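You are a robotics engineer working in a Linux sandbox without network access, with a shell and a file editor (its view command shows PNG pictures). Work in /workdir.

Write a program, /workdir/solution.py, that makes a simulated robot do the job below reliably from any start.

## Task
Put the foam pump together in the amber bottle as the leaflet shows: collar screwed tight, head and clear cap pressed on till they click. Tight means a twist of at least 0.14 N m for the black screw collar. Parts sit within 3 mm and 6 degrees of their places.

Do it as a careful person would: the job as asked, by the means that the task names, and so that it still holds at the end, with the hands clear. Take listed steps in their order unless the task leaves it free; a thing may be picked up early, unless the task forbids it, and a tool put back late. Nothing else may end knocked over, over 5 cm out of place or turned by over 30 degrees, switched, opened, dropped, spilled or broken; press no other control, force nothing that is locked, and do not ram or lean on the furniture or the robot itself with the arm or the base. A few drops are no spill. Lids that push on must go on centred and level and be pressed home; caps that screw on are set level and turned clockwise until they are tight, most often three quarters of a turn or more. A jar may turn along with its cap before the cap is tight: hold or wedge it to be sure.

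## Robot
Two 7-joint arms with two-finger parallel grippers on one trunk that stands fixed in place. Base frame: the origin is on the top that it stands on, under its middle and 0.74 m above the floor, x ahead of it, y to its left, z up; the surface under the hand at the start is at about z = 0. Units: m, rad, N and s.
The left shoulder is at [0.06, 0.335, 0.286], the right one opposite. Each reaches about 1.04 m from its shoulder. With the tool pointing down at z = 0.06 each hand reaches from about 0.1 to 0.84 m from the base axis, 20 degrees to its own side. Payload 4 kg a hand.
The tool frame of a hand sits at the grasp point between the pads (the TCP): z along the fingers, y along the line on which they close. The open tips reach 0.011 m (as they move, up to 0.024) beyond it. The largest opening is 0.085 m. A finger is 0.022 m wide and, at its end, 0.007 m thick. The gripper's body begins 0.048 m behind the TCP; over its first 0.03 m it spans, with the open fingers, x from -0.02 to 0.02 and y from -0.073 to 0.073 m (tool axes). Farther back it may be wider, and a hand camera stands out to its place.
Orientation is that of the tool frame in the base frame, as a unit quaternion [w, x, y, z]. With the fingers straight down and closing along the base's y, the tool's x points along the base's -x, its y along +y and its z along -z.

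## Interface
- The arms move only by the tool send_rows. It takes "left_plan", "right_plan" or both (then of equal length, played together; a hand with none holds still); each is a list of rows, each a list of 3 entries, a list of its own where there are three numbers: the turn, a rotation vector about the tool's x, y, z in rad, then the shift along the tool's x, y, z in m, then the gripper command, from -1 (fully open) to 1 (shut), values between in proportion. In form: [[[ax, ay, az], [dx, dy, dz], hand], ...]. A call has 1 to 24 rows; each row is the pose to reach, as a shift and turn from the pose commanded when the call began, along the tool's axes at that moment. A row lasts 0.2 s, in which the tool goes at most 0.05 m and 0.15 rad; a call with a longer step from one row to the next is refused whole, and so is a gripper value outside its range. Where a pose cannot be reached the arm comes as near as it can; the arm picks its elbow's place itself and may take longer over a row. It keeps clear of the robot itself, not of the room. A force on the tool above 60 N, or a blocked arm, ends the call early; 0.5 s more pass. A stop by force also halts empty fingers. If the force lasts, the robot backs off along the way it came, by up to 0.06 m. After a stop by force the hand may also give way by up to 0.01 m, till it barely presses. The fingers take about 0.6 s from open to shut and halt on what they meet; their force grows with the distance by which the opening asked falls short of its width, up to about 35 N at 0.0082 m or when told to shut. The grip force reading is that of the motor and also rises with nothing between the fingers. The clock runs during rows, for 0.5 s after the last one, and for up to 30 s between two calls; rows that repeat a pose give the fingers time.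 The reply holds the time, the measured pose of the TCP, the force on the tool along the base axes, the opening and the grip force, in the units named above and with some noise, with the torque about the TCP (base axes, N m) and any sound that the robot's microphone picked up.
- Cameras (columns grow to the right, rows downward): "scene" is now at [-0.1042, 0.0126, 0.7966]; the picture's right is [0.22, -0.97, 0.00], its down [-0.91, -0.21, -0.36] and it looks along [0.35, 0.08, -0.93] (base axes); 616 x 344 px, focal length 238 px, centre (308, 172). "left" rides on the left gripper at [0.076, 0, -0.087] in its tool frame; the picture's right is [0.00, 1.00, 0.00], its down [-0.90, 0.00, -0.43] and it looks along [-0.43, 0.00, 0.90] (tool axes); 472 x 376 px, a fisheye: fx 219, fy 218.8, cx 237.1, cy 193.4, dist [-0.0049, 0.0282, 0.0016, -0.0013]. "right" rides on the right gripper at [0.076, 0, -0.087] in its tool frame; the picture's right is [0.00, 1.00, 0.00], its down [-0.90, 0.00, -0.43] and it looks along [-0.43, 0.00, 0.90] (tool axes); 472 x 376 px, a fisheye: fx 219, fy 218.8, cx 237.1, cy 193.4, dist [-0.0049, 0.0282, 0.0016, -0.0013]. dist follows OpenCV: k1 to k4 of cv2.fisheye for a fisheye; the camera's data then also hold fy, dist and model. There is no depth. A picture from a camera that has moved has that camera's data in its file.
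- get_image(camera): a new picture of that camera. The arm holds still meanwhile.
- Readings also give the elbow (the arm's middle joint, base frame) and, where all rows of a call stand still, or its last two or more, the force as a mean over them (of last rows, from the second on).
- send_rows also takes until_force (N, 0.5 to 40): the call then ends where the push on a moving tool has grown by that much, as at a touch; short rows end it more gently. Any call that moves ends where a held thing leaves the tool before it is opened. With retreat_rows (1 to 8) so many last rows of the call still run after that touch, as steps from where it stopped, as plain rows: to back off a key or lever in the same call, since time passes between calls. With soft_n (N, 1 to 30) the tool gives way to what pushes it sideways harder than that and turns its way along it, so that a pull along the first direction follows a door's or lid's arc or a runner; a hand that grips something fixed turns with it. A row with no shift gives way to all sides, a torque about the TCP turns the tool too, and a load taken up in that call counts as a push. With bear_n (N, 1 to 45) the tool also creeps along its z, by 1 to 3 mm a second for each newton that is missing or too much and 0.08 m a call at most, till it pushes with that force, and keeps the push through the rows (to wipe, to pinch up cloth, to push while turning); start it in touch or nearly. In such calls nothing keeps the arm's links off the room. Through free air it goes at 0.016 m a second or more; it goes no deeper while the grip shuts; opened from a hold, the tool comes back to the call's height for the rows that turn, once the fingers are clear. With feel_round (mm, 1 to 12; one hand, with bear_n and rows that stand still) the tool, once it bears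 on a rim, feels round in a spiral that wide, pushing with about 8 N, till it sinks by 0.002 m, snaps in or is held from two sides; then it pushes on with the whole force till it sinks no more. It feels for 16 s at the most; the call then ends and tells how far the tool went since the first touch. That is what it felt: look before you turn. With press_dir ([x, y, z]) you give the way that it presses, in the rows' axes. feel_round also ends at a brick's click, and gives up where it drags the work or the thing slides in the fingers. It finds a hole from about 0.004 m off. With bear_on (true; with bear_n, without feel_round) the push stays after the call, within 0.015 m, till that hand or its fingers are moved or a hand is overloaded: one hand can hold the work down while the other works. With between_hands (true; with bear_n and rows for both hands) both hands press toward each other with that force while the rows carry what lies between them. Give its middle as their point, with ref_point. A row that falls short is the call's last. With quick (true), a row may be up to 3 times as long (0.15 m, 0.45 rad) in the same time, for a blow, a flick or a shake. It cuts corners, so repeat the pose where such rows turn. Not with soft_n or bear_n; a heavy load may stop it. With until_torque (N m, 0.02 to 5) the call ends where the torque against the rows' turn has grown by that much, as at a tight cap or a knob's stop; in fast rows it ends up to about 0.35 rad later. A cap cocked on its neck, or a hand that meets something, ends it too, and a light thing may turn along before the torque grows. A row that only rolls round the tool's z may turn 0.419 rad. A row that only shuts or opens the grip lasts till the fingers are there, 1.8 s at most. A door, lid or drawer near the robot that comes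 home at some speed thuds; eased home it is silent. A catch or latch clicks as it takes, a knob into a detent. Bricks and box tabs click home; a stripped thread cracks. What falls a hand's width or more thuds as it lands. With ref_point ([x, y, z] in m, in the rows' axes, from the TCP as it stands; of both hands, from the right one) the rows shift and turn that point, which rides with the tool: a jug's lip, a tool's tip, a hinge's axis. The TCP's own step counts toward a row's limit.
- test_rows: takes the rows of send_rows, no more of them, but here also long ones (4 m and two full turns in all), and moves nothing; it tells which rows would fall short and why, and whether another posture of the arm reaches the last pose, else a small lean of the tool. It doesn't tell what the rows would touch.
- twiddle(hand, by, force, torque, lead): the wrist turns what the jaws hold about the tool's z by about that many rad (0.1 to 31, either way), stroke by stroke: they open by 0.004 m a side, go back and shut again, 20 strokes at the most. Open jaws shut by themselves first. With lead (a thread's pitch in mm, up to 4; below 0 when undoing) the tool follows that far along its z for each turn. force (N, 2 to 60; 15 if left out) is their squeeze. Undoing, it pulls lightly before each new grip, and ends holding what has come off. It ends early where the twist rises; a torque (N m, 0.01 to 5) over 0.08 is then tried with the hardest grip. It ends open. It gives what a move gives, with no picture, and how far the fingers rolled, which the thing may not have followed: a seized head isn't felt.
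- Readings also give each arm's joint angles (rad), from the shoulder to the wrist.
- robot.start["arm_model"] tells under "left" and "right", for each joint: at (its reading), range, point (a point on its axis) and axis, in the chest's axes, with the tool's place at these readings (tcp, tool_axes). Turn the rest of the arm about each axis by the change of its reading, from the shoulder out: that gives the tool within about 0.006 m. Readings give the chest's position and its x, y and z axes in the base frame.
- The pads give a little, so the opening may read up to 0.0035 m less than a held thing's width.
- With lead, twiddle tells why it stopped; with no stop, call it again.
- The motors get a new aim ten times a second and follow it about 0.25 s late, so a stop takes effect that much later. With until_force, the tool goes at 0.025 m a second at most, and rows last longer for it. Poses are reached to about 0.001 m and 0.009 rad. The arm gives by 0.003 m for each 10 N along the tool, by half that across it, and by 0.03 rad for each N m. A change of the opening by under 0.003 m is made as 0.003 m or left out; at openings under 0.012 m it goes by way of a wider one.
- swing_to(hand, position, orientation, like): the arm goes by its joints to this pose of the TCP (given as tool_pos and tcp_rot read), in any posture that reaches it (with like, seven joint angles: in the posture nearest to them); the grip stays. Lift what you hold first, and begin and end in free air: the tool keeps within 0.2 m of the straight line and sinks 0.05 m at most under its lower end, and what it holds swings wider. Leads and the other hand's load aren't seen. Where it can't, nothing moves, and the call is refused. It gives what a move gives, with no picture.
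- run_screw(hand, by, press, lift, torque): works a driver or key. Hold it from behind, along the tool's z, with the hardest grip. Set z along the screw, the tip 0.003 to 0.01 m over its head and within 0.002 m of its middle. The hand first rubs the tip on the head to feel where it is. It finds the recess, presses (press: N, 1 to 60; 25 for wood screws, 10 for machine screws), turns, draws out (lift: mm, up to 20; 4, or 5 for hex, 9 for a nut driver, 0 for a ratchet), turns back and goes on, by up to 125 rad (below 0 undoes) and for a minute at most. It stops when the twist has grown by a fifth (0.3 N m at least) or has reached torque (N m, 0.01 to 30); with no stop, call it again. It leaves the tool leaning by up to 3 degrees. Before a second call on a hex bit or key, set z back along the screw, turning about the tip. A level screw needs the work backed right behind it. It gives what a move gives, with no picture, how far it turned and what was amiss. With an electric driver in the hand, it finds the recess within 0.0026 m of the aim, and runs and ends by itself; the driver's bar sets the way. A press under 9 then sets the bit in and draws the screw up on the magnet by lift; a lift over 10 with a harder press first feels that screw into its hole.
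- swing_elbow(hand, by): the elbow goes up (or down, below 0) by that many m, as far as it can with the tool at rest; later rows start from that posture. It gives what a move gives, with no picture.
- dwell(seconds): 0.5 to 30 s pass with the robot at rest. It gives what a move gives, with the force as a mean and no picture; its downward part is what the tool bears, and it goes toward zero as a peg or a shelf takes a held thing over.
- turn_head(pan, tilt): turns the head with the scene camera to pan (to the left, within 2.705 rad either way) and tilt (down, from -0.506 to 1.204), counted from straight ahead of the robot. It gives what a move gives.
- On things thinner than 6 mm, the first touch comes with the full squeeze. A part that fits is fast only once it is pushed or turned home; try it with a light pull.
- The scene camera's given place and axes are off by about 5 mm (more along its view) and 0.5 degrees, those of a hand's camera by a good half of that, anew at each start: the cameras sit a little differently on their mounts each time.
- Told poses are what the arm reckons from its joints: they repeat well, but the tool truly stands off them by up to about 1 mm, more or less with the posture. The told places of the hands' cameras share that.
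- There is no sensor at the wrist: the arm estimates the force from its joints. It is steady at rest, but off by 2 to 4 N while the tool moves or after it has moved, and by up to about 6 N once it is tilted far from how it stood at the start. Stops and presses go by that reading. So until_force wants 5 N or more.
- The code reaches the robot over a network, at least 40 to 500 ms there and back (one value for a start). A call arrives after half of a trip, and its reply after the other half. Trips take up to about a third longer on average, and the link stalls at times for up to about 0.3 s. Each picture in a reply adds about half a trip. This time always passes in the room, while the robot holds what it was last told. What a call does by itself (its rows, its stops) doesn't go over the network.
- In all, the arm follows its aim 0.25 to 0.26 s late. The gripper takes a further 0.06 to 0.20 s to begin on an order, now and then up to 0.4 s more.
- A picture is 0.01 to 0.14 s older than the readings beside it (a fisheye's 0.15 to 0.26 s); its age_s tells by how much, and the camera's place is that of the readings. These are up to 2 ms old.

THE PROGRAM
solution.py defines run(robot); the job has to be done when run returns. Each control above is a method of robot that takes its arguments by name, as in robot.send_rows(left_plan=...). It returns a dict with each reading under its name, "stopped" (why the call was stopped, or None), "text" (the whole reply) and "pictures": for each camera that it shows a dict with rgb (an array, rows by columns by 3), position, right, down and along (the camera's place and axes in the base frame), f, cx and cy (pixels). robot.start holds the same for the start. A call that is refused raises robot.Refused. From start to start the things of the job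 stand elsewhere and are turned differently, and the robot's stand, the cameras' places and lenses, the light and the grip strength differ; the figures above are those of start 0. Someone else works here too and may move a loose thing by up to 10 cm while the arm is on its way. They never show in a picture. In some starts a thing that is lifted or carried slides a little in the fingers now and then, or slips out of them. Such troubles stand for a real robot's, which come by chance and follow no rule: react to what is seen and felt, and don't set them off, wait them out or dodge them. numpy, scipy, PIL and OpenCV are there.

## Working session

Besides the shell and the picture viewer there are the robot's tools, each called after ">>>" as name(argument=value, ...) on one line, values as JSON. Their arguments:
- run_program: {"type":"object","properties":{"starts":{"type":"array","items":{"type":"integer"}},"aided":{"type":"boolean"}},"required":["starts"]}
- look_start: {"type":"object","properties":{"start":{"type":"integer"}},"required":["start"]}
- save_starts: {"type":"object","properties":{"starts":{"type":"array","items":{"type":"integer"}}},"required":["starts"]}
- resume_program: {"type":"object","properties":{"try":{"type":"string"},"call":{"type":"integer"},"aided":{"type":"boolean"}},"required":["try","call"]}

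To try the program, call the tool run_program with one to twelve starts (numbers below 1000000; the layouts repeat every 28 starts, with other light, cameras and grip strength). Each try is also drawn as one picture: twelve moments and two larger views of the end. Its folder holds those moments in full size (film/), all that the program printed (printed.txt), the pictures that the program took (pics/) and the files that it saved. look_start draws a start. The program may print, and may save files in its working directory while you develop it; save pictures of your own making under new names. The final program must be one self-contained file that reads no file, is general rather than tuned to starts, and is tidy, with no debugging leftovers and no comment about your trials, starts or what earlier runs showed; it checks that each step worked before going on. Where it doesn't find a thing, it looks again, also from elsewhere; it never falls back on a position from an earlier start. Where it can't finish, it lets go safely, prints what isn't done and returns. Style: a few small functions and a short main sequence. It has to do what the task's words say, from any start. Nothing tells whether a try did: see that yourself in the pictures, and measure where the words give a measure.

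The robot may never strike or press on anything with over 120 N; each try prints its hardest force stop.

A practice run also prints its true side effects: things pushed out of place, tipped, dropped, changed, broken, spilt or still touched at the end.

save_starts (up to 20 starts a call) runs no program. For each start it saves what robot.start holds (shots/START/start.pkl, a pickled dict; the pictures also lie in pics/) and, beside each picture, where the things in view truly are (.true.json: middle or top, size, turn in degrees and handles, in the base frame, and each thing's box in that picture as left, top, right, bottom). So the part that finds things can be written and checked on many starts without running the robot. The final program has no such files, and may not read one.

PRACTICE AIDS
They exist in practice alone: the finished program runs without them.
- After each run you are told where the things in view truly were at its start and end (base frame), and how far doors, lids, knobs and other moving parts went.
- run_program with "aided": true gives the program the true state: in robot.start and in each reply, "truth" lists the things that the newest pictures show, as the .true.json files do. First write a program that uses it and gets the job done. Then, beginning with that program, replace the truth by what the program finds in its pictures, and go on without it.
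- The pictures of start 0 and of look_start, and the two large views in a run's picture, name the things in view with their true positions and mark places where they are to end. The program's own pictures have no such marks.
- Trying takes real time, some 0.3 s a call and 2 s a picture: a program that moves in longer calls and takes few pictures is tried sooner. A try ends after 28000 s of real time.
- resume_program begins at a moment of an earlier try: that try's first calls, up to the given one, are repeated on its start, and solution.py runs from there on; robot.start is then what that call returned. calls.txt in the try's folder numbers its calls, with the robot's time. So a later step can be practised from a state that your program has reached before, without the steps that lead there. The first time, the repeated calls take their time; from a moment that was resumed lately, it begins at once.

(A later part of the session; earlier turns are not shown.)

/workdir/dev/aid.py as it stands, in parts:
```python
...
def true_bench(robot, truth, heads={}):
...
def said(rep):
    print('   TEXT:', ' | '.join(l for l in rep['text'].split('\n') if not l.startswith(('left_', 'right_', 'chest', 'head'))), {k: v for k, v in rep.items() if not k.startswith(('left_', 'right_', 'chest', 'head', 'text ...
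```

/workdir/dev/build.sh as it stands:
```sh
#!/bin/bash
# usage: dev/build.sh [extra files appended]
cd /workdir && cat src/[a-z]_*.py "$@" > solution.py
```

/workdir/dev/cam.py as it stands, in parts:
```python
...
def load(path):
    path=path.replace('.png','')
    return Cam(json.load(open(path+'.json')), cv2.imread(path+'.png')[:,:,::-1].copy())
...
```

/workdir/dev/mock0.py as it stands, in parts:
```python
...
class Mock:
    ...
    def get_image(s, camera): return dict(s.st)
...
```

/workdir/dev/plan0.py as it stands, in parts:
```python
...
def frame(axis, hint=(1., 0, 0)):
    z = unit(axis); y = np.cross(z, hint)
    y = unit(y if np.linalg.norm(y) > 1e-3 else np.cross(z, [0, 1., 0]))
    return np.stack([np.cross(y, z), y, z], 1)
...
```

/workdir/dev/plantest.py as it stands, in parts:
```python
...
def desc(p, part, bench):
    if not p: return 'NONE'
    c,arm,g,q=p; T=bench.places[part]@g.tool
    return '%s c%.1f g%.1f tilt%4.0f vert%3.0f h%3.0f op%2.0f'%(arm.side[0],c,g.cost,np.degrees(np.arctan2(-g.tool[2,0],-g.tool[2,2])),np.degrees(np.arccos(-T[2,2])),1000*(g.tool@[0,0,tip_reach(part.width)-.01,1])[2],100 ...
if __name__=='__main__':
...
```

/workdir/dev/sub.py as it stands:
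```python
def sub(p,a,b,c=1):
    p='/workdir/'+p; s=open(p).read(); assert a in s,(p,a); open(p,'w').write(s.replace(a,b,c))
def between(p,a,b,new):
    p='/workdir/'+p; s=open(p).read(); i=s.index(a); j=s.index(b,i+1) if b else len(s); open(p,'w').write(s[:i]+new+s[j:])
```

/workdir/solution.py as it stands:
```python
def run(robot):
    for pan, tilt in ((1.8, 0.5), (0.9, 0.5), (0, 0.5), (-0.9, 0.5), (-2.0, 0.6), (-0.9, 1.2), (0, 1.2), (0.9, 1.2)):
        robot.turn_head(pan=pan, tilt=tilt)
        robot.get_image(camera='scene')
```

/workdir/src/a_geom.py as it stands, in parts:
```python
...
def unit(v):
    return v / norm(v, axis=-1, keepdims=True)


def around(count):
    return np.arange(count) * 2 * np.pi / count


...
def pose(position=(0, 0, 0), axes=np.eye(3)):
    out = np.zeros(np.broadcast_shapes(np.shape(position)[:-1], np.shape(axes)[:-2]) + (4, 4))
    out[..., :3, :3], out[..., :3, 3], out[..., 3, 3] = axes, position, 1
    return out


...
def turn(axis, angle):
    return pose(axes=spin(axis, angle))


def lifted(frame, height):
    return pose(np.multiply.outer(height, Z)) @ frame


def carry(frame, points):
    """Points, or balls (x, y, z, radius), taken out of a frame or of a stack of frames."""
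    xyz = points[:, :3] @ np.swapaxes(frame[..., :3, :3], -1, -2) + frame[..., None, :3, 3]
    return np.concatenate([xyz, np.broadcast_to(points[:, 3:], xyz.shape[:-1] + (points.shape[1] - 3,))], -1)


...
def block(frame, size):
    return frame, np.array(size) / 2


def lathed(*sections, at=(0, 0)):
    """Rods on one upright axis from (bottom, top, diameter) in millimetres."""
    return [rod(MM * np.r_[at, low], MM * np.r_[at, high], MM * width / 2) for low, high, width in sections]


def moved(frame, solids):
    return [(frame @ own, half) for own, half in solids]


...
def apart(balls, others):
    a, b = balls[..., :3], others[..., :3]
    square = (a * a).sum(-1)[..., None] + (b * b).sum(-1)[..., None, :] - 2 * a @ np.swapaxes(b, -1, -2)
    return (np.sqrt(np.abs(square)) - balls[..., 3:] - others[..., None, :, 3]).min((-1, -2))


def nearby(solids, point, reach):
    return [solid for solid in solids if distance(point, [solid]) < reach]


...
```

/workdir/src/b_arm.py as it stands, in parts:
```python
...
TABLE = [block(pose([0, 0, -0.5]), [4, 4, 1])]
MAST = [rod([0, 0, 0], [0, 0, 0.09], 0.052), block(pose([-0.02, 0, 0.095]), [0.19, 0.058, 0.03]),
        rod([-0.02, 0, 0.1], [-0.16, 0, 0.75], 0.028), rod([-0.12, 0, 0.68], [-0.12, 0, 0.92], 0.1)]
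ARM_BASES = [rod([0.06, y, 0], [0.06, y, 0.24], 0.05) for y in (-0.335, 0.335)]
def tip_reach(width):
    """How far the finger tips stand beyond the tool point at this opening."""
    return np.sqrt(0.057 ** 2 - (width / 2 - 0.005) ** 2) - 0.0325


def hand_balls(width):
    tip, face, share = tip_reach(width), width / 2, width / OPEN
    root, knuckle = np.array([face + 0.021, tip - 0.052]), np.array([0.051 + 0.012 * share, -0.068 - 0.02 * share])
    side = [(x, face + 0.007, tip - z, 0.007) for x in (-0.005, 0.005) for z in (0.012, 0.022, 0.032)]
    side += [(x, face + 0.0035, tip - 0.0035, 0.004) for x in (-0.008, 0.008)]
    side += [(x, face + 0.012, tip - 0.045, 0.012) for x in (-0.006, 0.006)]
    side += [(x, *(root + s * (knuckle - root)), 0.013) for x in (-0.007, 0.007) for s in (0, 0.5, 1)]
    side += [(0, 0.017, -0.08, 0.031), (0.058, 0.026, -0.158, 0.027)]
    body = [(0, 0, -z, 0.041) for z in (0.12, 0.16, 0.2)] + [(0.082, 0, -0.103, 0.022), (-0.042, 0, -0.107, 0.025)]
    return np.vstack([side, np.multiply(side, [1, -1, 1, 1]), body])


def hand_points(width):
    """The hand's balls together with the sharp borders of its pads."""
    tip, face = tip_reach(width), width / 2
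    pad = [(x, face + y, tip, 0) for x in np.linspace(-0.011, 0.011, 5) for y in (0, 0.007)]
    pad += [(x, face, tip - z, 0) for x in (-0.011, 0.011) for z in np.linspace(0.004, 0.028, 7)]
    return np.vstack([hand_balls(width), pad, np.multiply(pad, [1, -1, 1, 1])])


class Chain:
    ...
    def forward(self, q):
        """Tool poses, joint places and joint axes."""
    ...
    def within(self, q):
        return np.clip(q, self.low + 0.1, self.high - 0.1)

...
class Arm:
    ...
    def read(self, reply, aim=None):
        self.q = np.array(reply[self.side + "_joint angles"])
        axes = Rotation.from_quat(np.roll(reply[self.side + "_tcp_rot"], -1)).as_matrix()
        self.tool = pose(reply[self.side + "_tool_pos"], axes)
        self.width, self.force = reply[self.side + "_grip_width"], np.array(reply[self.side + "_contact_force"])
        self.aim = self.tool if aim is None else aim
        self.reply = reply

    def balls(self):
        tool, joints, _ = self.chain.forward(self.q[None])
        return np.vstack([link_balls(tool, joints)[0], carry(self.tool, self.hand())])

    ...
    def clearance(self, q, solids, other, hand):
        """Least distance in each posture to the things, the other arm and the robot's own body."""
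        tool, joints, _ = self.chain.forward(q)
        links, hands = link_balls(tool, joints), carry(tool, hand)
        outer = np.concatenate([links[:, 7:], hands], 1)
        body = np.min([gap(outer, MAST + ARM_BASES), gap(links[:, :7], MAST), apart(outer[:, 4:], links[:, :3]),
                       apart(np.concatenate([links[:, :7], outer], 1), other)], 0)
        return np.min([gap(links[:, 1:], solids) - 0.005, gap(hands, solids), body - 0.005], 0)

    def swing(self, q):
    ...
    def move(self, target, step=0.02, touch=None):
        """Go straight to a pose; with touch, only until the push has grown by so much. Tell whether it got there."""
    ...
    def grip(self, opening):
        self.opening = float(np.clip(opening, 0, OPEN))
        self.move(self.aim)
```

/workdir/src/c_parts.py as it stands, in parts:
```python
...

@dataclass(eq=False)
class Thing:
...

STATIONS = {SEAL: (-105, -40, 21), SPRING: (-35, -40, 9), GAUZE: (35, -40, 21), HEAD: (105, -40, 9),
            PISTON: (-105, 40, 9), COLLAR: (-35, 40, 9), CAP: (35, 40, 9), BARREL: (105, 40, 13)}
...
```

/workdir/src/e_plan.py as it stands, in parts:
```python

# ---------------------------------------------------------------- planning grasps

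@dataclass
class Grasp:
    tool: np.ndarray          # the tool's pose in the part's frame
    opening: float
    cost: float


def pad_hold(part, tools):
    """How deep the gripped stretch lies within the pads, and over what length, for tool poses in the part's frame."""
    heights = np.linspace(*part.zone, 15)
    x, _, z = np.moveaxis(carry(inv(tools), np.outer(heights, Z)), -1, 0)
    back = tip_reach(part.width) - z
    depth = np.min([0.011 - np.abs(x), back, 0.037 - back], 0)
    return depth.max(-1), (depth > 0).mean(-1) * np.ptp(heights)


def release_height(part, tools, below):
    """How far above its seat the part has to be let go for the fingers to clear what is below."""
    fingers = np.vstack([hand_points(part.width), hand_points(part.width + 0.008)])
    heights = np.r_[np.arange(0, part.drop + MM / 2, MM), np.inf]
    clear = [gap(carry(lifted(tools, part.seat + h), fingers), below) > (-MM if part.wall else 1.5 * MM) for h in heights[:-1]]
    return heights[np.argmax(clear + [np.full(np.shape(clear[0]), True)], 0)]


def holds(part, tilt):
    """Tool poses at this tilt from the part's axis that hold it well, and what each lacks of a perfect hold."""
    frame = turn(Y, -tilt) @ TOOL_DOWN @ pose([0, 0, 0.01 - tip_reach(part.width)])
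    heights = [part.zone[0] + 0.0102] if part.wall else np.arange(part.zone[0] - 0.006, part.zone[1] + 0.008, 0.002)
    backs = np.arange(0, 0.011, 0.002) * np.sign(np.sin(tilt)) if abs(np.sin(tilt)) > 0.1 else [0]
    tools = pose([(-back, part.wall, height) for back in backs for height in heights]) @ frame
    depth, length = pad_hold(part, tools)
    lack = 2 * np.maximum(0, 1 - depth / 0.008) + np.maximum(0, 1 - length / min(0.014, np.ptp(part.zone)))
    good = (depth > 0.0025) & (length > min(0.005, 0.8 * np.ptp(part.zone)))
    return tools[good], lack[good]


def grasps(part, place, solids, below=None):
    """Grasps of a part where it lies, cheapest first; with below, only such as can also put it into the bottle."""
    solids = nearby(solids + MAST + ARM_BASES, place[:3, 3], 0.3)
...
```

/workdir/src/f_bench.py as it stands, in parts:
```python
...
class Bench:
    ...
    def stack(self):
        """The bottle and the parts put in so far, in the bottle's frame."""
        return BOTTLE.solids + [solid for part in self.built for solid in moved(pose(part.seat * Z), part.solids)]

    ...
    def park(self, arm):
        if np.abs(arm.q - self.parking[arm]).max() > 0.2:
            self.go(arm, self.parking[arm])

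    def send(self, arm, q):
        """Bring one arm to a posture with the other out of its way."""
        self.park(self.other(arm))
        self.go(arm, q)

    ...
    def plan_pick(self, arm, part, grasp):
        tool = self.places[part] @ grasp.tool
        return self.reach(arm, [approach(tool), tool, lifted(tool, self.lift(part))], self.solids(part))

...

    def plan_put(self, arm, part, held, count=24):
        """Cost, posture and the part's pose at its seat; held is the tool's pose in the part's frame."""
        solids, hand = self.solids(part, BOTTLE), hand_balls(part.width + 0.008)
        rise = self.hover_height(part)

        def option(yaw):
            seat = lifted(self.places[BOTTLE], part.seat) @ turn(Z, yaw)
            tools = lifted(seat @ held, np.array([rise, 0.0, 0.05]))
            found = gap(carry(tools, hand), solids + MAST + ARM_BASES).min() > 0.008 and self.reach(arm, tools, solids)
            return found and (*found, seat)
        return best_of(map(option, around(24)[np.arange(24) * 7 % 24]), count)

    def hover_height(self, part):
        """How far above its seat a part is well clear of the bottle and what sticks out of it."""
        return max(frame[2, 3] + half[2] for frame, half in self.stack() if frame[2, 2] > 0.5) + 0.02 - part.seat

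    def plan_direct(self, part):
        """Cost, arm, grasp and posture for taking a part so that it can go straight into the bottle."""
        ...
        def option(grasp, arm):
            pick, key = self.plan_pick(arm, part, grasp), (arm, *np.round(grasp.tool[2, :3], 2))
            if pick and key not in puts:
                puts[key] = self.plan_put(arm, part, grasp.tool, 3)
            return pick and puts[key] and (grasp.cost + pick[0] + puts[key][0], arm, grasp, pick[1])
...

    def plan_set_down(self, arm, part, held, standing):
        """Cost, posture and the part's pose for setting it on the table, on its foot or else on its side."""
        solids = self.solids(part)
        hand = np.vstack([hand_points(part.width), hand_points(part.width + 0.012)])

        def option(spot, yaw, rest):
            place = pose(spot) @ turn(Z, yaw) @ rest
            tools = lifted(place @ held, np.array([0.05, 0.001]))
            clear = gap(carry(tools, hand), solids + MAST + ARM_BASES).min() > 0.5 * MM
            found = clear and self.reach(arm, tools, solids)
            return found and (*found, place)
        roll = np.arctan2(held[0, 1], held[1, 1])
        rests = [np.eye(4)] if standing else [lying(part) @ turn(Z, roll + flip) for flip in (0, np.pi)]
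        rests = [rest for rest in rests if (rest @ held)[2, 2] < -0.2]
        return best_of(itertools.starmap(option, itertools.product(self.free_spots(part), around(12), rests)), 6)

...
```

```bash
cd /workdir && python3 - <<'E'
import sys; sys.path.insert(0,'dev')
from sub import *
sub('src/b_arm.py','block(pose([-0.02, 0, 0.095]), [0.19, 0.058, 0.03])','block(pose([-0.018, 0, 0.095]), [0.182, 0.056, 0.022])')
sub('src/b_arm.py','side += [(0, 0.017, -0.08, 0.031), ','side += [(0, 0.02, -0.069, 0.021), (0, 0.012, -0.098, 0.032), ')
sub('src/b_arm.py','''        body = np.min([gap(outer, MAST + ARM_BASES), gap(links[:, :7], MAST), apart(outer[:, 4:], links[:, :3]),
                       apart(np.concatenate([links[:, :7], outer], 1), other)], 0)
        return np.min([gap(links[:, 1:], solids) - 0.005, gap(hands, solids), body - 0.005], 0)
''','''        arms = np.min([gap(links[:, 1:], solids + MAST), gap(links[:, 7:], ARM_BASES), apart(outer[:, 4:], links[:, :3]),
                       apart(np.concatenate([links[:, :7], outer], 1), other)], 0)
        return np.minimum(arms - 0.005, gap(hands, solids + MAST + ARM_BASES))
''')
between('src/c_parts.py','@dataclass(eq=False)','STATIONS','''@dataclass(frozen=True)
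class Band:
    """A stretch of a part's axis that may be gripped, and the width there; a ring's wall lies off the axis."""
    low: float
    high: float
    width: float
    off: float = 0.0


@dataclass(eq=False)
class Thing:
    """Shape and handling data; a thing's frame is at its foot, with z up as it sits in the bottle."""
    name: str
    solids: list
    colour: str
    bands: tuple = ()
    seat: float = 0.0         # height of its foot when it rests in its place
    drop: float = 0.0         # how far above its seat it may be let go
    rest: float = 90.0        # tilt of its axis in degrees when it lies on its side

    @property
    def height(self):
        return top_of(self.solids)


def top_of(solids):
    return max(frame[2, 3] + half[2] for frame, half in solids if frame[2, 2] > 0.5)


def bands(*rows):
    return tuple(Band(*MM * np.array(row)) for row in rows)


SPOUT = rod([0, 0, 0.024], [0.019, 0, 0.024], 0.004)
BOTTLE = Thing("amber bottle", lathed((0, 88, 56), (88, 113, 41), (112, 113, 36)), "amber", bands((15, 80, 56)))
SEAL = Thing("neck seal", lathed((0, 6, 34), (6, 9, 40), (8, 9, 28.5)), "red", bands((6, 9, 10, 14.6)), 0.107)
BARREL = Thing("pump barrel", lathed((0, 53, 6), (53, 81, 16), (81, 118, 28), (106, 109.5, 39), (117, 118, 23)), "white",
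               bands((106, 109.5, 39), (109.5, 118, 28.5), (88, 106, 28)), 0.010, drop=0.012, rest=81)
SPRING = Thing("pump spring", lathed((0, 52, 10)), "steel", bands((20, 52, 10)), 0.066, drop=0.03)
PISTON = Thing("teal piston", lathed((0, 14, 22), (14, 52, 13.8), (51, 52, 10.5)), "teal", bands((14, 52, 13.8)), 0.108, rest=96)
COLLAR = Thing("black screw collar", lathed((0, 27, 47.5), (27, 33, 43), (33, 37, 24), (36, 37, 15)), "black", bands((4, 27, 47)), 0.1075)
GAUZE = Thing("yellow gauze insert", lathed((0, 20, 9)), "yellow", bands((0, 20, 9)), 0.150, drop=0.003)
HEAD = Thing("white pump head", lathed((0, 14, 20), (14, 30, 24)) + [SPOUT], "white", bands((14, 30, 24), (0, 14, 20)), 0.150)
CAP = Thing("clear dust cap", lathed((0, 53, 47)), "clear", bands((20, 53, 47)), 0.128)
PARTS = [SEAL, BARREL, SPRING, PISTON, COLLAR, GAUZE, HEAD, CAP]

''')
open('src/e_plan.py','w').write('''
# ---------------------------------------------------------------- planning grasps

@dataclass
class Grasp:
    tool: np.ndarray          # the tool's pose in the part's frame
    width: float
    opening: float
    cost: float


def holds(band, tilt):
    """Tool poses at this tilt from a part's axis that hold the band, and what each lacks of a perfect hold."""
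    heights = [band.low + 0.0102] if band.off else np.arange(band.low - 0.006, band.high + 0.008, 0.002)
    backs = np.arange(0, 0.011, 0.002) * np.sign(np.sin(tilt)) if abs(np.sin(tilt)) > 0.1 else [0]
    tools = pose([(-back, band.off, height) for back in backs for height in heights])
    tools = tools @ turn(Y, -tilt) @ TOOL_DOWN @ pose([0, 0, 0.01 - tip_reach(band.width)])
    x, _, z = np.moveaxis(carry(inv(tools), np.outer(np.linspace(band.low, band.high, 15), Z)), -1, 0)
    behind = tip_reach(band.width) - z
    inside = np.min([0.011 - np.abs(x), behind, 0.037 - behind], 0)
    depth, length = inside.max(-1), (inside > 0).mean(-1) * (band.high - band.low)
    lack = 2 * np.maximum(0, 1 - depth / 0.008) + np.maximum(0, 1 - length / 0.014)
    good = (depth > 0.0025) & (length > min(0.005, 0.8 * (band.high - band.low)))
    return tools[good], lack[good]


def release_height(part, width, tools, below):
    """How far above its seat the part has to be let go for the fingers to clear what is below."""
    fingers = np.vstack([hand_points(width), hand_points(width + 0.008)])
    heights = np.r_[np.arange(0, part.drop + MM / 2, MM), np.inf]
    clear = [gap(carry(lifted(tools, part.seat + h), fingers), below) > (-MM if part is SEAL else 1.5 * MM) for h in heights[:-1]]
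    return heights[np.argmax(clear + [np.full(np.shape(clear[0]), True)], 0)]


def approach(tool):
    return pose(0.05 * unit(Z - tool[..., :3, 2])) @ tool


def best_grasp(part, band, place, options, costs, solids):
    """The cheapest of some like tool poses, if any fits, counting also how narrowly the hand gets there."""
    own = [] if band.off else moved(place, part.solids)
    wider = [(frame, half) for frame, half in own if half[0] > band.width / 2 + MM or abs(frame[:3, 2] @ place[:3, 2]) < 0.5]
    tools, least = place @ options, (0.5 if band.off else 1.2) * MM
    shut = gap(carry(tools, hand_points(band.width)), solids + wider)
    order = np.argsort(costs + 100 * np.maximum(0, 0.005 - shut) + 100 * (shut < least))[:4]
    order, found = order[shut[order] > least], []
    for play in ((0.005,) if band.off else (0.009, 0.006, 0.004)) if len(order) else ():
        opening = band.width + 2 * play
        way = np.linspace(tools[order], approach(tools[order]), 5)
        room = np.minimum(gap(carry(way, hand_points(opening)), solids + own).min(0), shut[order])
        total = costs[order] + 100 * np.maximum(0, 0.005 - room) + 20 * np.maximum(0, 0.012 - room) + 40 * (0.009 - play)
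        found += [Grasp(options[i], band.width, opening, cost) for i, cost, fits in zip(order, total, room > least) if fits]
        if room[0] > 0.005:
            break
    return sorted(found, key=lambda grasp: grasp.cost)[:1]


def grasps(part, place, solids, below=None):
    """Grasps of a part where it lies, cheapest first; with below, only such as can also put it into the bottle."""
    solids = nearby(solids + MAST + ARM_BASES, place[:3, 3], 0.3)
    kinds, found, drops = [], [], {}
    for band in part.bands:
        for tilt in [0] if band.off else np.radians(np.arange(-165, 181, 15)):
            tools, lack = holds(band, tilt)
            for azimuth in np.arctan2(place[2, 1], place[2, 0]) + around(24) if len(tools) else []:
                up = (place @ turn(Z, azimuth) @ tools[0])[2, :3]
                if up[2] < 0.01 and abs(up[1]) < 0.4:
                    awkward = 0.8 * (1 + up[2]) + 0.25 * abs(tilt) + 1.5 * max(0, -up[0]) + 2 * abs(up[1])
                    kinds.append((band, tilt, turn(Z, azimuth) @ tools, lack + awkward))
    for band, tilt, options, costs in sorted(kinds, key=lambda kind: kind[3].min()):
        found.sort(key=lambda grasp: -grasp.cost)
        while found and found[-1].cost < costs.min() + 0.3:
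            yield found.pop()
        if (band, tilt) not in drops:
            drops[band, tilt] = 0 if below is None else release_height(part, band.width, options, below)
        costs = costs + 30 * drops[band, tilt]
        if costs.min() < np.inf:
            found += best_grasp(part, band, place, options[costs < np.inf], costs[costs < np.inf], solids)
    yield from sorted(found, key=lambda grasp: grasp.cost)

''')
s=open('src/f_bench.py').read()
s=s.replace('def plan_put(self, arm, part, held, count=24)','def plan_put(self, arm, part, grasp, count=24)').replace('''at its seat; held is the tool's pose in the part's frame."""''','''at its seat."""''').replace('def plan_set_down(self, arm, part, held, standing)','def plan_set_down(self, arm, part, grasp, standing)')
s=s.replace('part.width','grasp.width').replace('@ held','@ grasp.tool').replace('held[0, 1], held[1, 1]','grasp.tool[0, 1], grasp.tool[1, 1]').replace('part, grasp.tool, ','part, grasp, ')
s=s.replace('max(frame[2, 3] + half[2] for frame, half in self.stack() if frame[2, 2] > 0.5)','top_of(self.stack())')
open('src/f_bench.py','w').write(s)
sub('dev/plantest.py','tip_reach(part.width)','tip_reach(g.width)'); sub('dev/plantest.py','g.opening-part.width','g.opening-g.width')
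E
cat > dev/exp7.py <<'E'

import pickle
def tell(robot, tag, cam='scene', names=('white pump head', 'teal piston', 'clear dust cap', 'yellow gauze insert', 'amber bottle')):
    print(tag, [(t['name'].split()[-1], t['centre'], t['yaw'], t['tilt']) for t in robot.get_image(camera=cam)['truth'] if t['name'] in names])
def st(a, tag): print(tag, np.round(a.tool[:3, 3], 4), a.force, a.width, a.reply['stopped']); said(a.reply)
def run(robot):
    truth = robot.get_image(camera='scene')['truth']
    robot.start.update({k: v for k, v in pickle.load(open('/workdir/shots/24/start.pkl', 'rb')).items() if k in ('arm_model', 'chest position')})
    truth = [t for t in truth if t['name'] in ('amber bottle', 'white pump head', 'clear dust cap', 'leaflet', 'pump drying board')]
    b = true_bench(robot, truth, {'white pump head': np.radians(129)})
    for p in (SEAL, SPRING, GAUZE): del b.places[p]
    b.places[BOTTLE] = pose([0.199, 0.167, 0])
    b.built = PARTS[:6]
    for a in b.arms: a.opening = a.width
    b.park(b.arms[1])
    c, arm, g, q = b.plan_direct(HEAD); print(arm.side, c, g)
    arm.grip(g.opening); b.send(arm, q); tell(robot, 'hover', arm.side)
    T = b.places[HEAD] @ g.tool
    print(arm.move(T, 0.01, 8)); st(arm, 'at'); tell(robot, 'at', arm.side)
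    arm.grip(g.width - 0.003); st(arm, 'grip'); tell(robot, 'grip', arm.side)
    arm.move(lifted(T, 0.05)); st(arm, 'lift'); tell(robot, 'lift', arm.side)
    arm.load = moved(inv(g.tool), HEAD.solids); del b.places[HEAD]
    c, q, seat = b.plan_put(arm, HEAD, g)
    b.send(arm, q); tell(robot, 'over', arm.side)
    print(arm.move(lifted(seat @ g.tool, -0.012), 0.002, 6)); st(arm, 'down'); print('foot', (arm.tool @ inv(g.tool))[:3, 3]); tell(robot, 'down', arm.side)
    arm.grip(g.opening); arm.move(lifted(arm.aim, 0.05)); tell(robot, 'released', arm.side); tell(robot, 'released')
E
dev/build.sh dev/aid.py dev/exp7.py; python3 dev/plantest.py 3 6 8 20 0 | grep -E "start|seal|head"
```

```text
start 3 [(array([-0.13,  0.42,  0.23]), array([0.014])), (array([ 0.05, -0.61,  0.23]), array([0.064]))] 0.4
  neck seal            r c4.1 g2.9 tilt  -0 vert  0 h 16 op 5 0.3
  white pump head      NONE | stand NONE | lie r c3.9 g2.9 tilt 120 vert 60 h  8 op 4 6.1
start 6 [(array([0.15, 0.45, 0.89]), array([0.057])), (array([ 0.23, -0.45,  0.28]), array([0.063]))] 0.3
  neck seal            r c4.3 g2.9 tilt  -0 vert  0 h 16 op 5 0.1
  white pump head      l c4.4 g3.3 tilt 105 vert 21 h 24 op 4 0.5
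start 8 [(array([-0.15,  0.56,  0.31]), array([0.036])), (array([ 0.29, -0.46,  0.32]), array([0.014]))] 0.3
  neck seal            r c4.3 g2.9 tilt  -0 vert  0 h 16 op 5 0.2
  white pump head      l c3.3 g2.4 tilt  60 vert 30 h 12 op 9 0.8
start 20 [(array([-0.15,  0.53,  0.26]), array([0.053])), (array([ 0.17, -0.44,  0.81]), array([0.05]))] 0.3
  neck seal            r c4.2 g2.9 tilt  -0 vert  0 h 16 op 5 0.2
  white pump head      l c3.9 g2.6 tilt  75 vert 15 h 10 op 9 0.7
start 0 [(array([0.35, 0.46, 0.73]), array([0.015])), (array([ 0.23, -0.52,  0.29]), array([0.004]))] 0.3
  neck seal            r c3.9 g2.9 tilt  -0 vert  0 h 16 op 5 0.4
  white pump head      NONE | stand NONE | lie l c4.9 g3.0 tilt-150 vert 30 h  0 op 6 8.0
```

>>> resume_program(try="025_start24", call=337, aided=true)

```text
start 24: the program crashed; ended at 329 s after 3 calls; force stops 0; side effects: none; picture: runs/028_start24/film.png
truly, at the start (base frame, m): amber bottle middle [0.199, 0.166, 0.057], turned -102.0 degrees; neck seal middle [0.112, 0.015, 0.026], turned -90.0 degrees; pump barrel middle [0.192, -0.195, 0.072], turned -90.0 degrees; pump spring middle [0.112, -0.055, 0.035], turned -90.0 degrees; teal piston middle [0.172, 0.005, 0.035], turned -25.0 degrees; yellow gauze insert middle [0.112, -0.125, 0.031], turned -90.0 degrees; black screw collar middle [0.192, -0.055, 0.028], turned -90.0 degrees; white pump head middle [0.032, -0.241, 0.011], turned -141.0 degrees; clear dust cap middle [0.192, -0.125, 0.036], turned -90.0 degrees; leaflet middle [0.414, 0.129, 0.133], turned -81.0 degrees; pump drying board middle [0.152, -0.09, 0.047], turned -90.0 degrees
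truly, at the end (base frame, m): amber bottle middle [0.199, 0.167, 0.057], turned -119.0 degrees; teal piston middle [0.199, 0.168, 0.134], turned -44.0 degrees; yellow gauze insert middle [0.199, 0.167, 0.16], turned -88.0 degrees; black screw collar middle [0.199, 0.167, 0.119], turned -163.0 degrees; white pump head middle [0.032, -0.241, 0.011], turned -141.0 degrees; clear dust cap middle [0.192, -0.125, 0.036], turned -90.0 degrees; leaflet middle [0.414, 0.129, 0.133], turned -81.0 degrees; pump drying board middle [0.152, -0.09, 0.047], turned -90.0 degrees; leaflet middle [0.627, 0.145, 0.813], turned -90.0 degrees
Traceback (most recent call last):
  File "solution.py", line 304, in swing
    reply = self.robot.swing_to(hand=self.side, position=line[-1].tolist(), orientation=quaternion.tolist(), like=q.tolist())
Refused: it found no way there; nothing moved

During handling of the above exception, another exception occurred:

Traceback (most recent call last):
  File "solution.py", line 702, in run
    b.park(b.arms[1])
    ~~~~~~^^^^^^^^^^^
  File "solution.py", line 558, in park
    self.go(arm, self.parking[arm])
    ~~~~~~~^^^^^^^^^^^^^^^^^^^^^^^^
  File "solution.py", line 536, in go
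    arm.swing(posture)
    ~~~~~~~~~^^^^^^^^^
  File "solution.py", line 306, in swing
    raise Trouble(f"the {self.side} arm refused a swing: {refusal}")
<run_path>.Trouble: the right arm refused a swing: it found no way there; nothing moved
```

```bash
cd /workdir && cat >> dev/aid.py <<'E'
_swing = Arm.swing
def logged_swing(self, q):
    q0 = self.q
    try: _swing(self, q)
    except Trouble:
        tl = self.chain.forward(np.array([q0, q]))[0]
        print('FAILED swing', self.side, np.round(q0, 2), np.round(q, 2), np.round(tl[:, :3, 3], 3)); raise
    if np.abs(self.q - q).max() > 0.1 or VERBOSE: print('swing', self.side, np.round(q0, 2), np.round(q, 2), 'got', np.round(self.q - q, 2), np.round(self.tool[:3, 3], 3), self.reply['t'])
Arm.swing = logged_swing
VERBOSE = False
E
sed -i 's/^import pickle/import pickle\nVERBOSE = True/' dev/exp7.py; dev/build.sh dev/aid.py dev/exp7.py
```

```text
(no output)
```

>>> resume_program(try="025_start24", call=337, aided=true)

```text
start 24: the program crashed; ended at 329 s after 3 calls; force stops 0; side effects: none; picture: runs/029_start24/film.png
truly, at the start (base frame, m): amber bottle middle [0.199, 0.166, 0.057], turned -102.0 degrees; neck seal middle [0.112, 0.015, 0.026], turned -90.0 degrees; pump barrel middle [0.192, -0.195, 0.072], turned -90.0 degrees; pump spring middle [0.112, -0.055, 0.035], turned -90.0 degrees; teal piston middle [0.172, 0.005, 0.035], turned -25.0 degrees; yellow gauze insert middle [0.112, -0.125, 0.031], turned -90.0 degrees; black screw collar middle [0.192, -0.055, 0.028], turned -90.0 degrees; white pump head middle [0.032, -0.241, 0.011], turned -141.0 degrees; clear dust cap middle [0.192, -0.125, 0.036], turned -90.0 degrees; leaflet middle [0.414, 0.129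, 0.133], turned -81.0 degrees; pump drying board middle [0.152, -0.09, 0.047], turned -90.0 degrees
truly, at the end (base frame, m): amber bottle middle [0.199, 0.167, 0.057], turned -119.0 degrees; teal piston middle [0.199, 0.168, 0.134], turned -44.0 degrees; yellow gauze insert middle [0.199, 0.167, 0.16], turned -88.0 degrees; black screw collar middle [0.199, 0.167, 0.119], turned -163.0 degrees; white pump head middle [0.032, -0.241, 0.011], turned -141.0 degrees; clear dust cap middle [0.192, -0.125, 0.036], turned -90.0 degrees; leaflet middle [0.414, 0.129, 0.133], turned -81.0 degrees; pump drying board middle [0.152, -0.09, 0.047], turned -90.0 degrees; leaflet middle [0.627, 0.145, 0.813], turned -90.0 degrees
swing right [ 0.92  1.   -1.16  0.98  0.8   1.84  2.82] [ 0.68 -0.11 -0.64  0.86  0.76  1.81  2.75] got [-0.05 -0.   -0.03 -0.   -0.02 -0.01  0.01] [ 0.298 -0.104  0.738] 328.7
FAILED swing right [ 0.64 -0.12 -0.66  0.86  0.74  1.8   2.76] [ 1.02 -0.4  -0.8   1.19  0.92  1.75  2.71] [[ 0.298 -0.104  0.738]
 [ 0.133 -0.12   0.75 ]]
Traceback (most recent call last):
  File "solution.py", line 304, in swing
    reply = self.robot.swing_to(hand=self.side, position=line[-1].tolist(), orientation=quaternion.tolist(), like=q.tolist())
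Refused: it found no way there; nothing moved

During handling of the above exception, another exception occurred:

Traceback (most recent call last):
  File "solution.py", line 713, in run
    b.park(b.arms[1])
    ~~~~~~^^^^^^^^^^^
  File "solution.py", line 558, in park
    self.go(arm, self.parking[arm])
    ~~~~~~~^^^^^^^^^^^^^^^^^^^^^^^^
  File "solution.py", line 536, in go
    arm.swing(posture)
    ~~~~~~~~~^^^^^^^^^
  File "solution.py", line 691, in logged_swing
    try: _swing(self, q)
         ~~~~~~^^^^^^^^^
  File "solution.py", line 306, in swing
    raise Trouble(f"the {self.side} arm refused a swing: {refusal}")
<run_path>.Trouble: the right arm refused a swing: it found no way there; nothing moved
```

```bash
cd /workdir && head -20 runs/029_start24/printed.txt; tail -5 runs/029_start24/calls.txt
```

```text
swing right [ 0.92  1.   -1.16  0.98  0.8   1.84  2.82] [ 0.68 -0.11 -0.64  0.86  0.76  1.81  2.75] got [-0.05 -0.   -0.03 -0.   -0.02 -0.01  0.01] [ 0.298 -0.104  0.738] 328.7
FAILED swing right [ 0.64 -0.12 -0.66  0.86  0.74  1.8   2.76] [ 1.02 -0.4  -0.8   1.19  0.92  1.75  2.71] [[ 0.298 -0.104  0.738]
 [ 0.133 -0.12   0.75 ]]
Traceback (most recent call last):
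  File "solution.py", line 304, in swing
    reply = self.robot.swing_to(hand=self.side, position=line[-1].tolist(), orientation=quaternion.tolist(), like=q.tolist())
Refused: it found no way there; nothing moved

During handling of the above exception, another exception occurred:

Traceback (most recent call last):
335 324.6 s send_rows
336 324.7 s get_image
337 324.8 s get_image
338 324.9 s get_image
339 328.7 s swing_to
```

```bash
cd /workdir && cat > dev/exp8.py <<'E'

import pickle
def run(robot):
    b = true_bench(robot, robot.start['truth'])
    log = []
    rng = np.random.default_rng(int(abs(robot.start['left_tool_pos'][0]) * 1e4))
    for arm in b.arms:
        solids, other, hand = b.solids(), b.other(arm).balls(), arm.hand()
        home = arm.q.copy(); n = 0
        while n < 70:
            q = arm.chain.within(home + 0.6 * (arm.q - home) + rng.standard_normal(7) * [0.6, 0.4, 0.6, 0.4, 0.6, 0.5, 0.3])
            c = arm.clearance(np.linspace(arm.q, q, 40), solids, other, hand)
            if c.min() < min(0.02, c[0] - 0.001) or c[-1] < 0.03: continue
            tools = arm.chain.forward(np.linspace(arm.q, q, 15))[0]; line = tools[:, :3, 3]
            if norm(line - np.linspace(line[0], line[-1], 15), axis=1).max() > 0.1 or line[:, 2].min() < line[[0, -1], 2].min() - 0.03: continue
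            if norm(line[:, :2], axis=1).max() > 0.85: continue
            n += 1; q0 = arm.q
            try: _swing(arm, q); why = ''
            except Trouble as e: why = str(e)
            log.append((arm.side, q0, q, arm.q, b.other(arm).q, why, arm.reply['t']))
    pickle.dump(log, open('log.pkl', 'wb'))
    print(sum(bool(l[5]) for l in log), len(log), {l[5] for l in log})
E
dev/build.sh dev/aid.py dev/exp8.py
```

```text
(no output)
```

>>> run_program(starts=[1,13,21,27], aided=true)

```text
start 1: the program ran to its end; ended at 416 s after 140 calls; force stops 0; side effects: none; picture: runs/030_start1/film.png
truly, at the start (base frame, m): amber bottle middle [0.172, 0.168, 0.057], turned -72.0 degrees; neck seal middle [0.112, 0.015, 0.026], turned -90.0 degrees; pump barrel middle [0.158, -0.274, 0.012], turned 54.0 degrees; pump spring middle [0.112, -0.055, 0.035], turned -90.0 degrees; teal piston middle [0.201, 0.041, 0.035], turned -84.0 degrees; yellow gauze insert middle [0.112, -0.125, 0.031], turned -90.0 degrees; black screw collar middle [0.192, -0.055, 0.028], turned -90.0 degrees; white pump head middle [0.122, -0.169, 0.02], turned -103.0 degrees; clear dust cap middle [0.192, -0.125, 0.036], turned -90.0 degrees; leaflet middle [0.445, 0.272, 0.133], turned -98.0 degrees; pump drying board middle [0.152, -0.09, 0.047], turned -90.0 degrees
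truly, at the end (base frame, m): amber bottle middle [0.172, 0.168, 0.057], turned -72.0 degrees; neck seal middle [0.112, 0.015, 0.026], turned -90.0 degrees; pump barrel middle [0.158, -0.274, 0.012], turned 54.0 degrees; pump spring middle [0.112, -0.055, 0.035], turned -90.0 degrees; teal piston middle [0.201, 0.041, 0.035], turned -84.0 degrees; yellow gauze insert middle [0.112, -0.125, 0.031], turned -90.0 degrees; black screw collar middle [0.192, -0.055, 0.028], turned -90.0 degrees; white pump head middle [0.122, -0.169, 0.02], turned -103.0 degrees; clear dust cap middle [0.192, -0.125, 0.036], turned -90.0 degrees; leaflet middle [0.445, 0.272, 0.133], turned -98.0 degrees; pump drying board middle [0.152, -0.09, 0.047], turned -90.0 degrees
0 140 {''}

start 13: the program ran to its end; ended at 441 s after 140 calls; force stops 0; side effects: none; picture: runs/030_start13/film.png
truly, at the start (base frame, m): amber bottle middle [0.185, 0.135, 0.057], turned -69.0 degrees; neck seal middle [0.112, 0.015, 0.026], turned -90.0 degrees; pump barrel middle [0.161, -0.243, 0.016], turned -153.0 degrees; pump spring middle [0.112, -0.055, 0.035], turned -90.0 degrees; teal piston middle [0.219, 0.042, 0.035], turned -179.0 degrees; yellow gauze insert middle [0.112, -0.125, 0.031], turned -90.0 degrees; black screw collar middle [0.226, -0.028, 0.028], turned -52.0 degrees; white pump head middle [0.058, -0.178, 0.014], turned -34.0 degrees; clear dust cap middle [0.192, -0.125, 0.036], turned -90.0 degrees; leaflet middle [0.41, 0.257, 0.133], turned -91.0 degrees; pump drying board middle [0.152, -0.09, 0.047], turned -90.0 degrees
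truly, at the end (base frame, m): amber bottle middle [0.185, 0.135, 0.057], turned -69.0 degrees; neck seal middle [0.112, 0.015, 0.026], turned -90.0 degrees; pump barrel middle [0.161, -0.243, 0.016], turned -153.0 degrees; pump spring middle [0.112, -0.055, 0.035], turned -90.0 degrees; teal piston middle [0.219, 0.042, 0.035], turned -179.0 degrees; yellow gauze insert middle [0.112, -0.125, 0.031], turned -90.0 degrees; black screw collar middle [0.226, -0.028, 0.028], turned -52.0 degrees; white pump head middle [0.058, -0.178, 0.014], turned -34.0 degrees; clear dust cap middle [0.192, -0.125, 0.036], turned -90.0 degrees; leaflet middle [0.41, 0.257, 0.133], turned -91.0 degrees; pump drying board middle [0.152, -0.09, 0.047], turned -90.0 degrees
3 140 {'', 'the right arm refused a swing: it found no way there; nothing moved', 'the left arm refused a swing: it found no way there; nothing moved'}

start 21: the program ran to its end; ended at 436 s after 140 calls; force stops 0; side effects: none; picture: runs/030_start21/film.png
truly, at the start (base frame, m): amber bottle middle [0.193, 0.108, 0.057], turned -96.0 degrees; neck seal middle [0.112, 0.015, 0.026], turned -90.0 degrees; pump barrel middle [0.223, -0.202, 0.018], turned -38.0 degrees; pump spring middle [0.112, -0.055, 0.035], turned -90.0 degrees; teal piston middle [0.281, 0.056, 0.009], turned 99.0 degrees; yellow gauze insert middle [0.112, -0.125, 0.031], turned -90.0 degrees; black screw collar middle [0.192, -0.055, 0.028], turned -90.0 degrees; white pump head middle [0.059, -0.254, 0.011], turned -145.0 degrees; clear dust cap middle [0.192, -0.125, 0.036], turned -90.0 degrees; leaflet middle [0.418, 0.309, 0.133], turned -87.0 degrees; pump drying board middle [0.152, -0.09,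 0.047], turned -90.0 degrees
truly, at the end (base frame, m): amber bottle middle [0.193, 0.108, 0.057], turned -96.0 degrees; neck seal middle [0.112, 0.015, 0.026], turned -90.0 degrees; pump barrel middle [0.223, -0.202, 0.018], turned -38.0 degrees; pump spring middle [0.112, -0.055, 0.035], turned -90.0 degrees; teal piston middle [0.281, 0.056, 0.009], turned 99.0 degrees; yellow gauze insert middle [0.112, -0.125, 0.031], turned -90.0 degrees; black screw collar middle [0.192, -0.055, 0.028], turned -90.0 degrees; white pump head middle [0.059, -0.254, 0.011], turned -145.0 degrees; clear dust cap middle [0.192, -0.125, 0.036], turned -90.0 degrees; pump drying board middle [0.152, -0.09, 0.047], turned -90.0 degrees
1 140 {'', 'the right arm refused a swing: it found no way there; nothing moved'}

start 27: the program ran to its end; ended at 431 s after 140 calls; force stops 0; side effects: none; picture: runs/030_start27/film.png
truly, at the start (base frame, m): amber bottle middle [0.165, 0.143, 0.057], turned -73.0 degrees; neck seal middle [0.112, 0.015, 0.026], turned -90.0 degrees; pump barrel middle [0.192, -0.195, 0.072], turned -90.0 degrees; pump spring middle [0.112, -0.055, 0.035], turned -90.0 degrees; teal piston middle [0.252, 0.091, 0.009], turned 173.0 degrees; yellow gauze insert middle [0.112, -0.125, 0.031], turned -90.0 degrees; black screw collar middle [0.192, -0.055, 0.028], turned -90.0 degrees; white pump head middle [0.106, -0.225, 0.02], turned 128.0 degrees; clear dust cap middle [0.192, -0.125, 0.036], turned -90.0 degrees; leaflet middle [0.415, 0.183, 0.133], turned -86.0 degrees; pump drying board middle [0.152, -0.09, 0.047], turned -90.0 degrees
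truly, at the end (base frame, m): amber bottle middle [0.165, 0.143, 0.057], turned -73.0 degrees; neck seal middle [0.112, 0.015, 0.026], turned -90.0 degrees; pump barrel middle [0.192, -0.195, 0.072], turned -90.0 degrees; pump spring middle [0.112, -0.055, 0.035], turned -90.0 degrees; teal piston middle [0.252, 0.091, 0.009], turned 173.0 degrees; yellow gauze insert middle [0.112, -0.125, 0.031], turned -90.0 degrees; black screw collar middle [0.192, -0.055, 0.028], turned -90.0 degrees; white pump head middle [0.106, -0.225, 0.02], turned 128.0 degrees; clear dust cap middle [0.192, -0.125, 0.036], turned -90.0 degrees; leaflet middle [0.415, 0.183, 0.133], turned -86.0 degrees; pump drying board middle [0.152, -0.09, 0.047], turned -90.0 degrees
0 140 {''}
```

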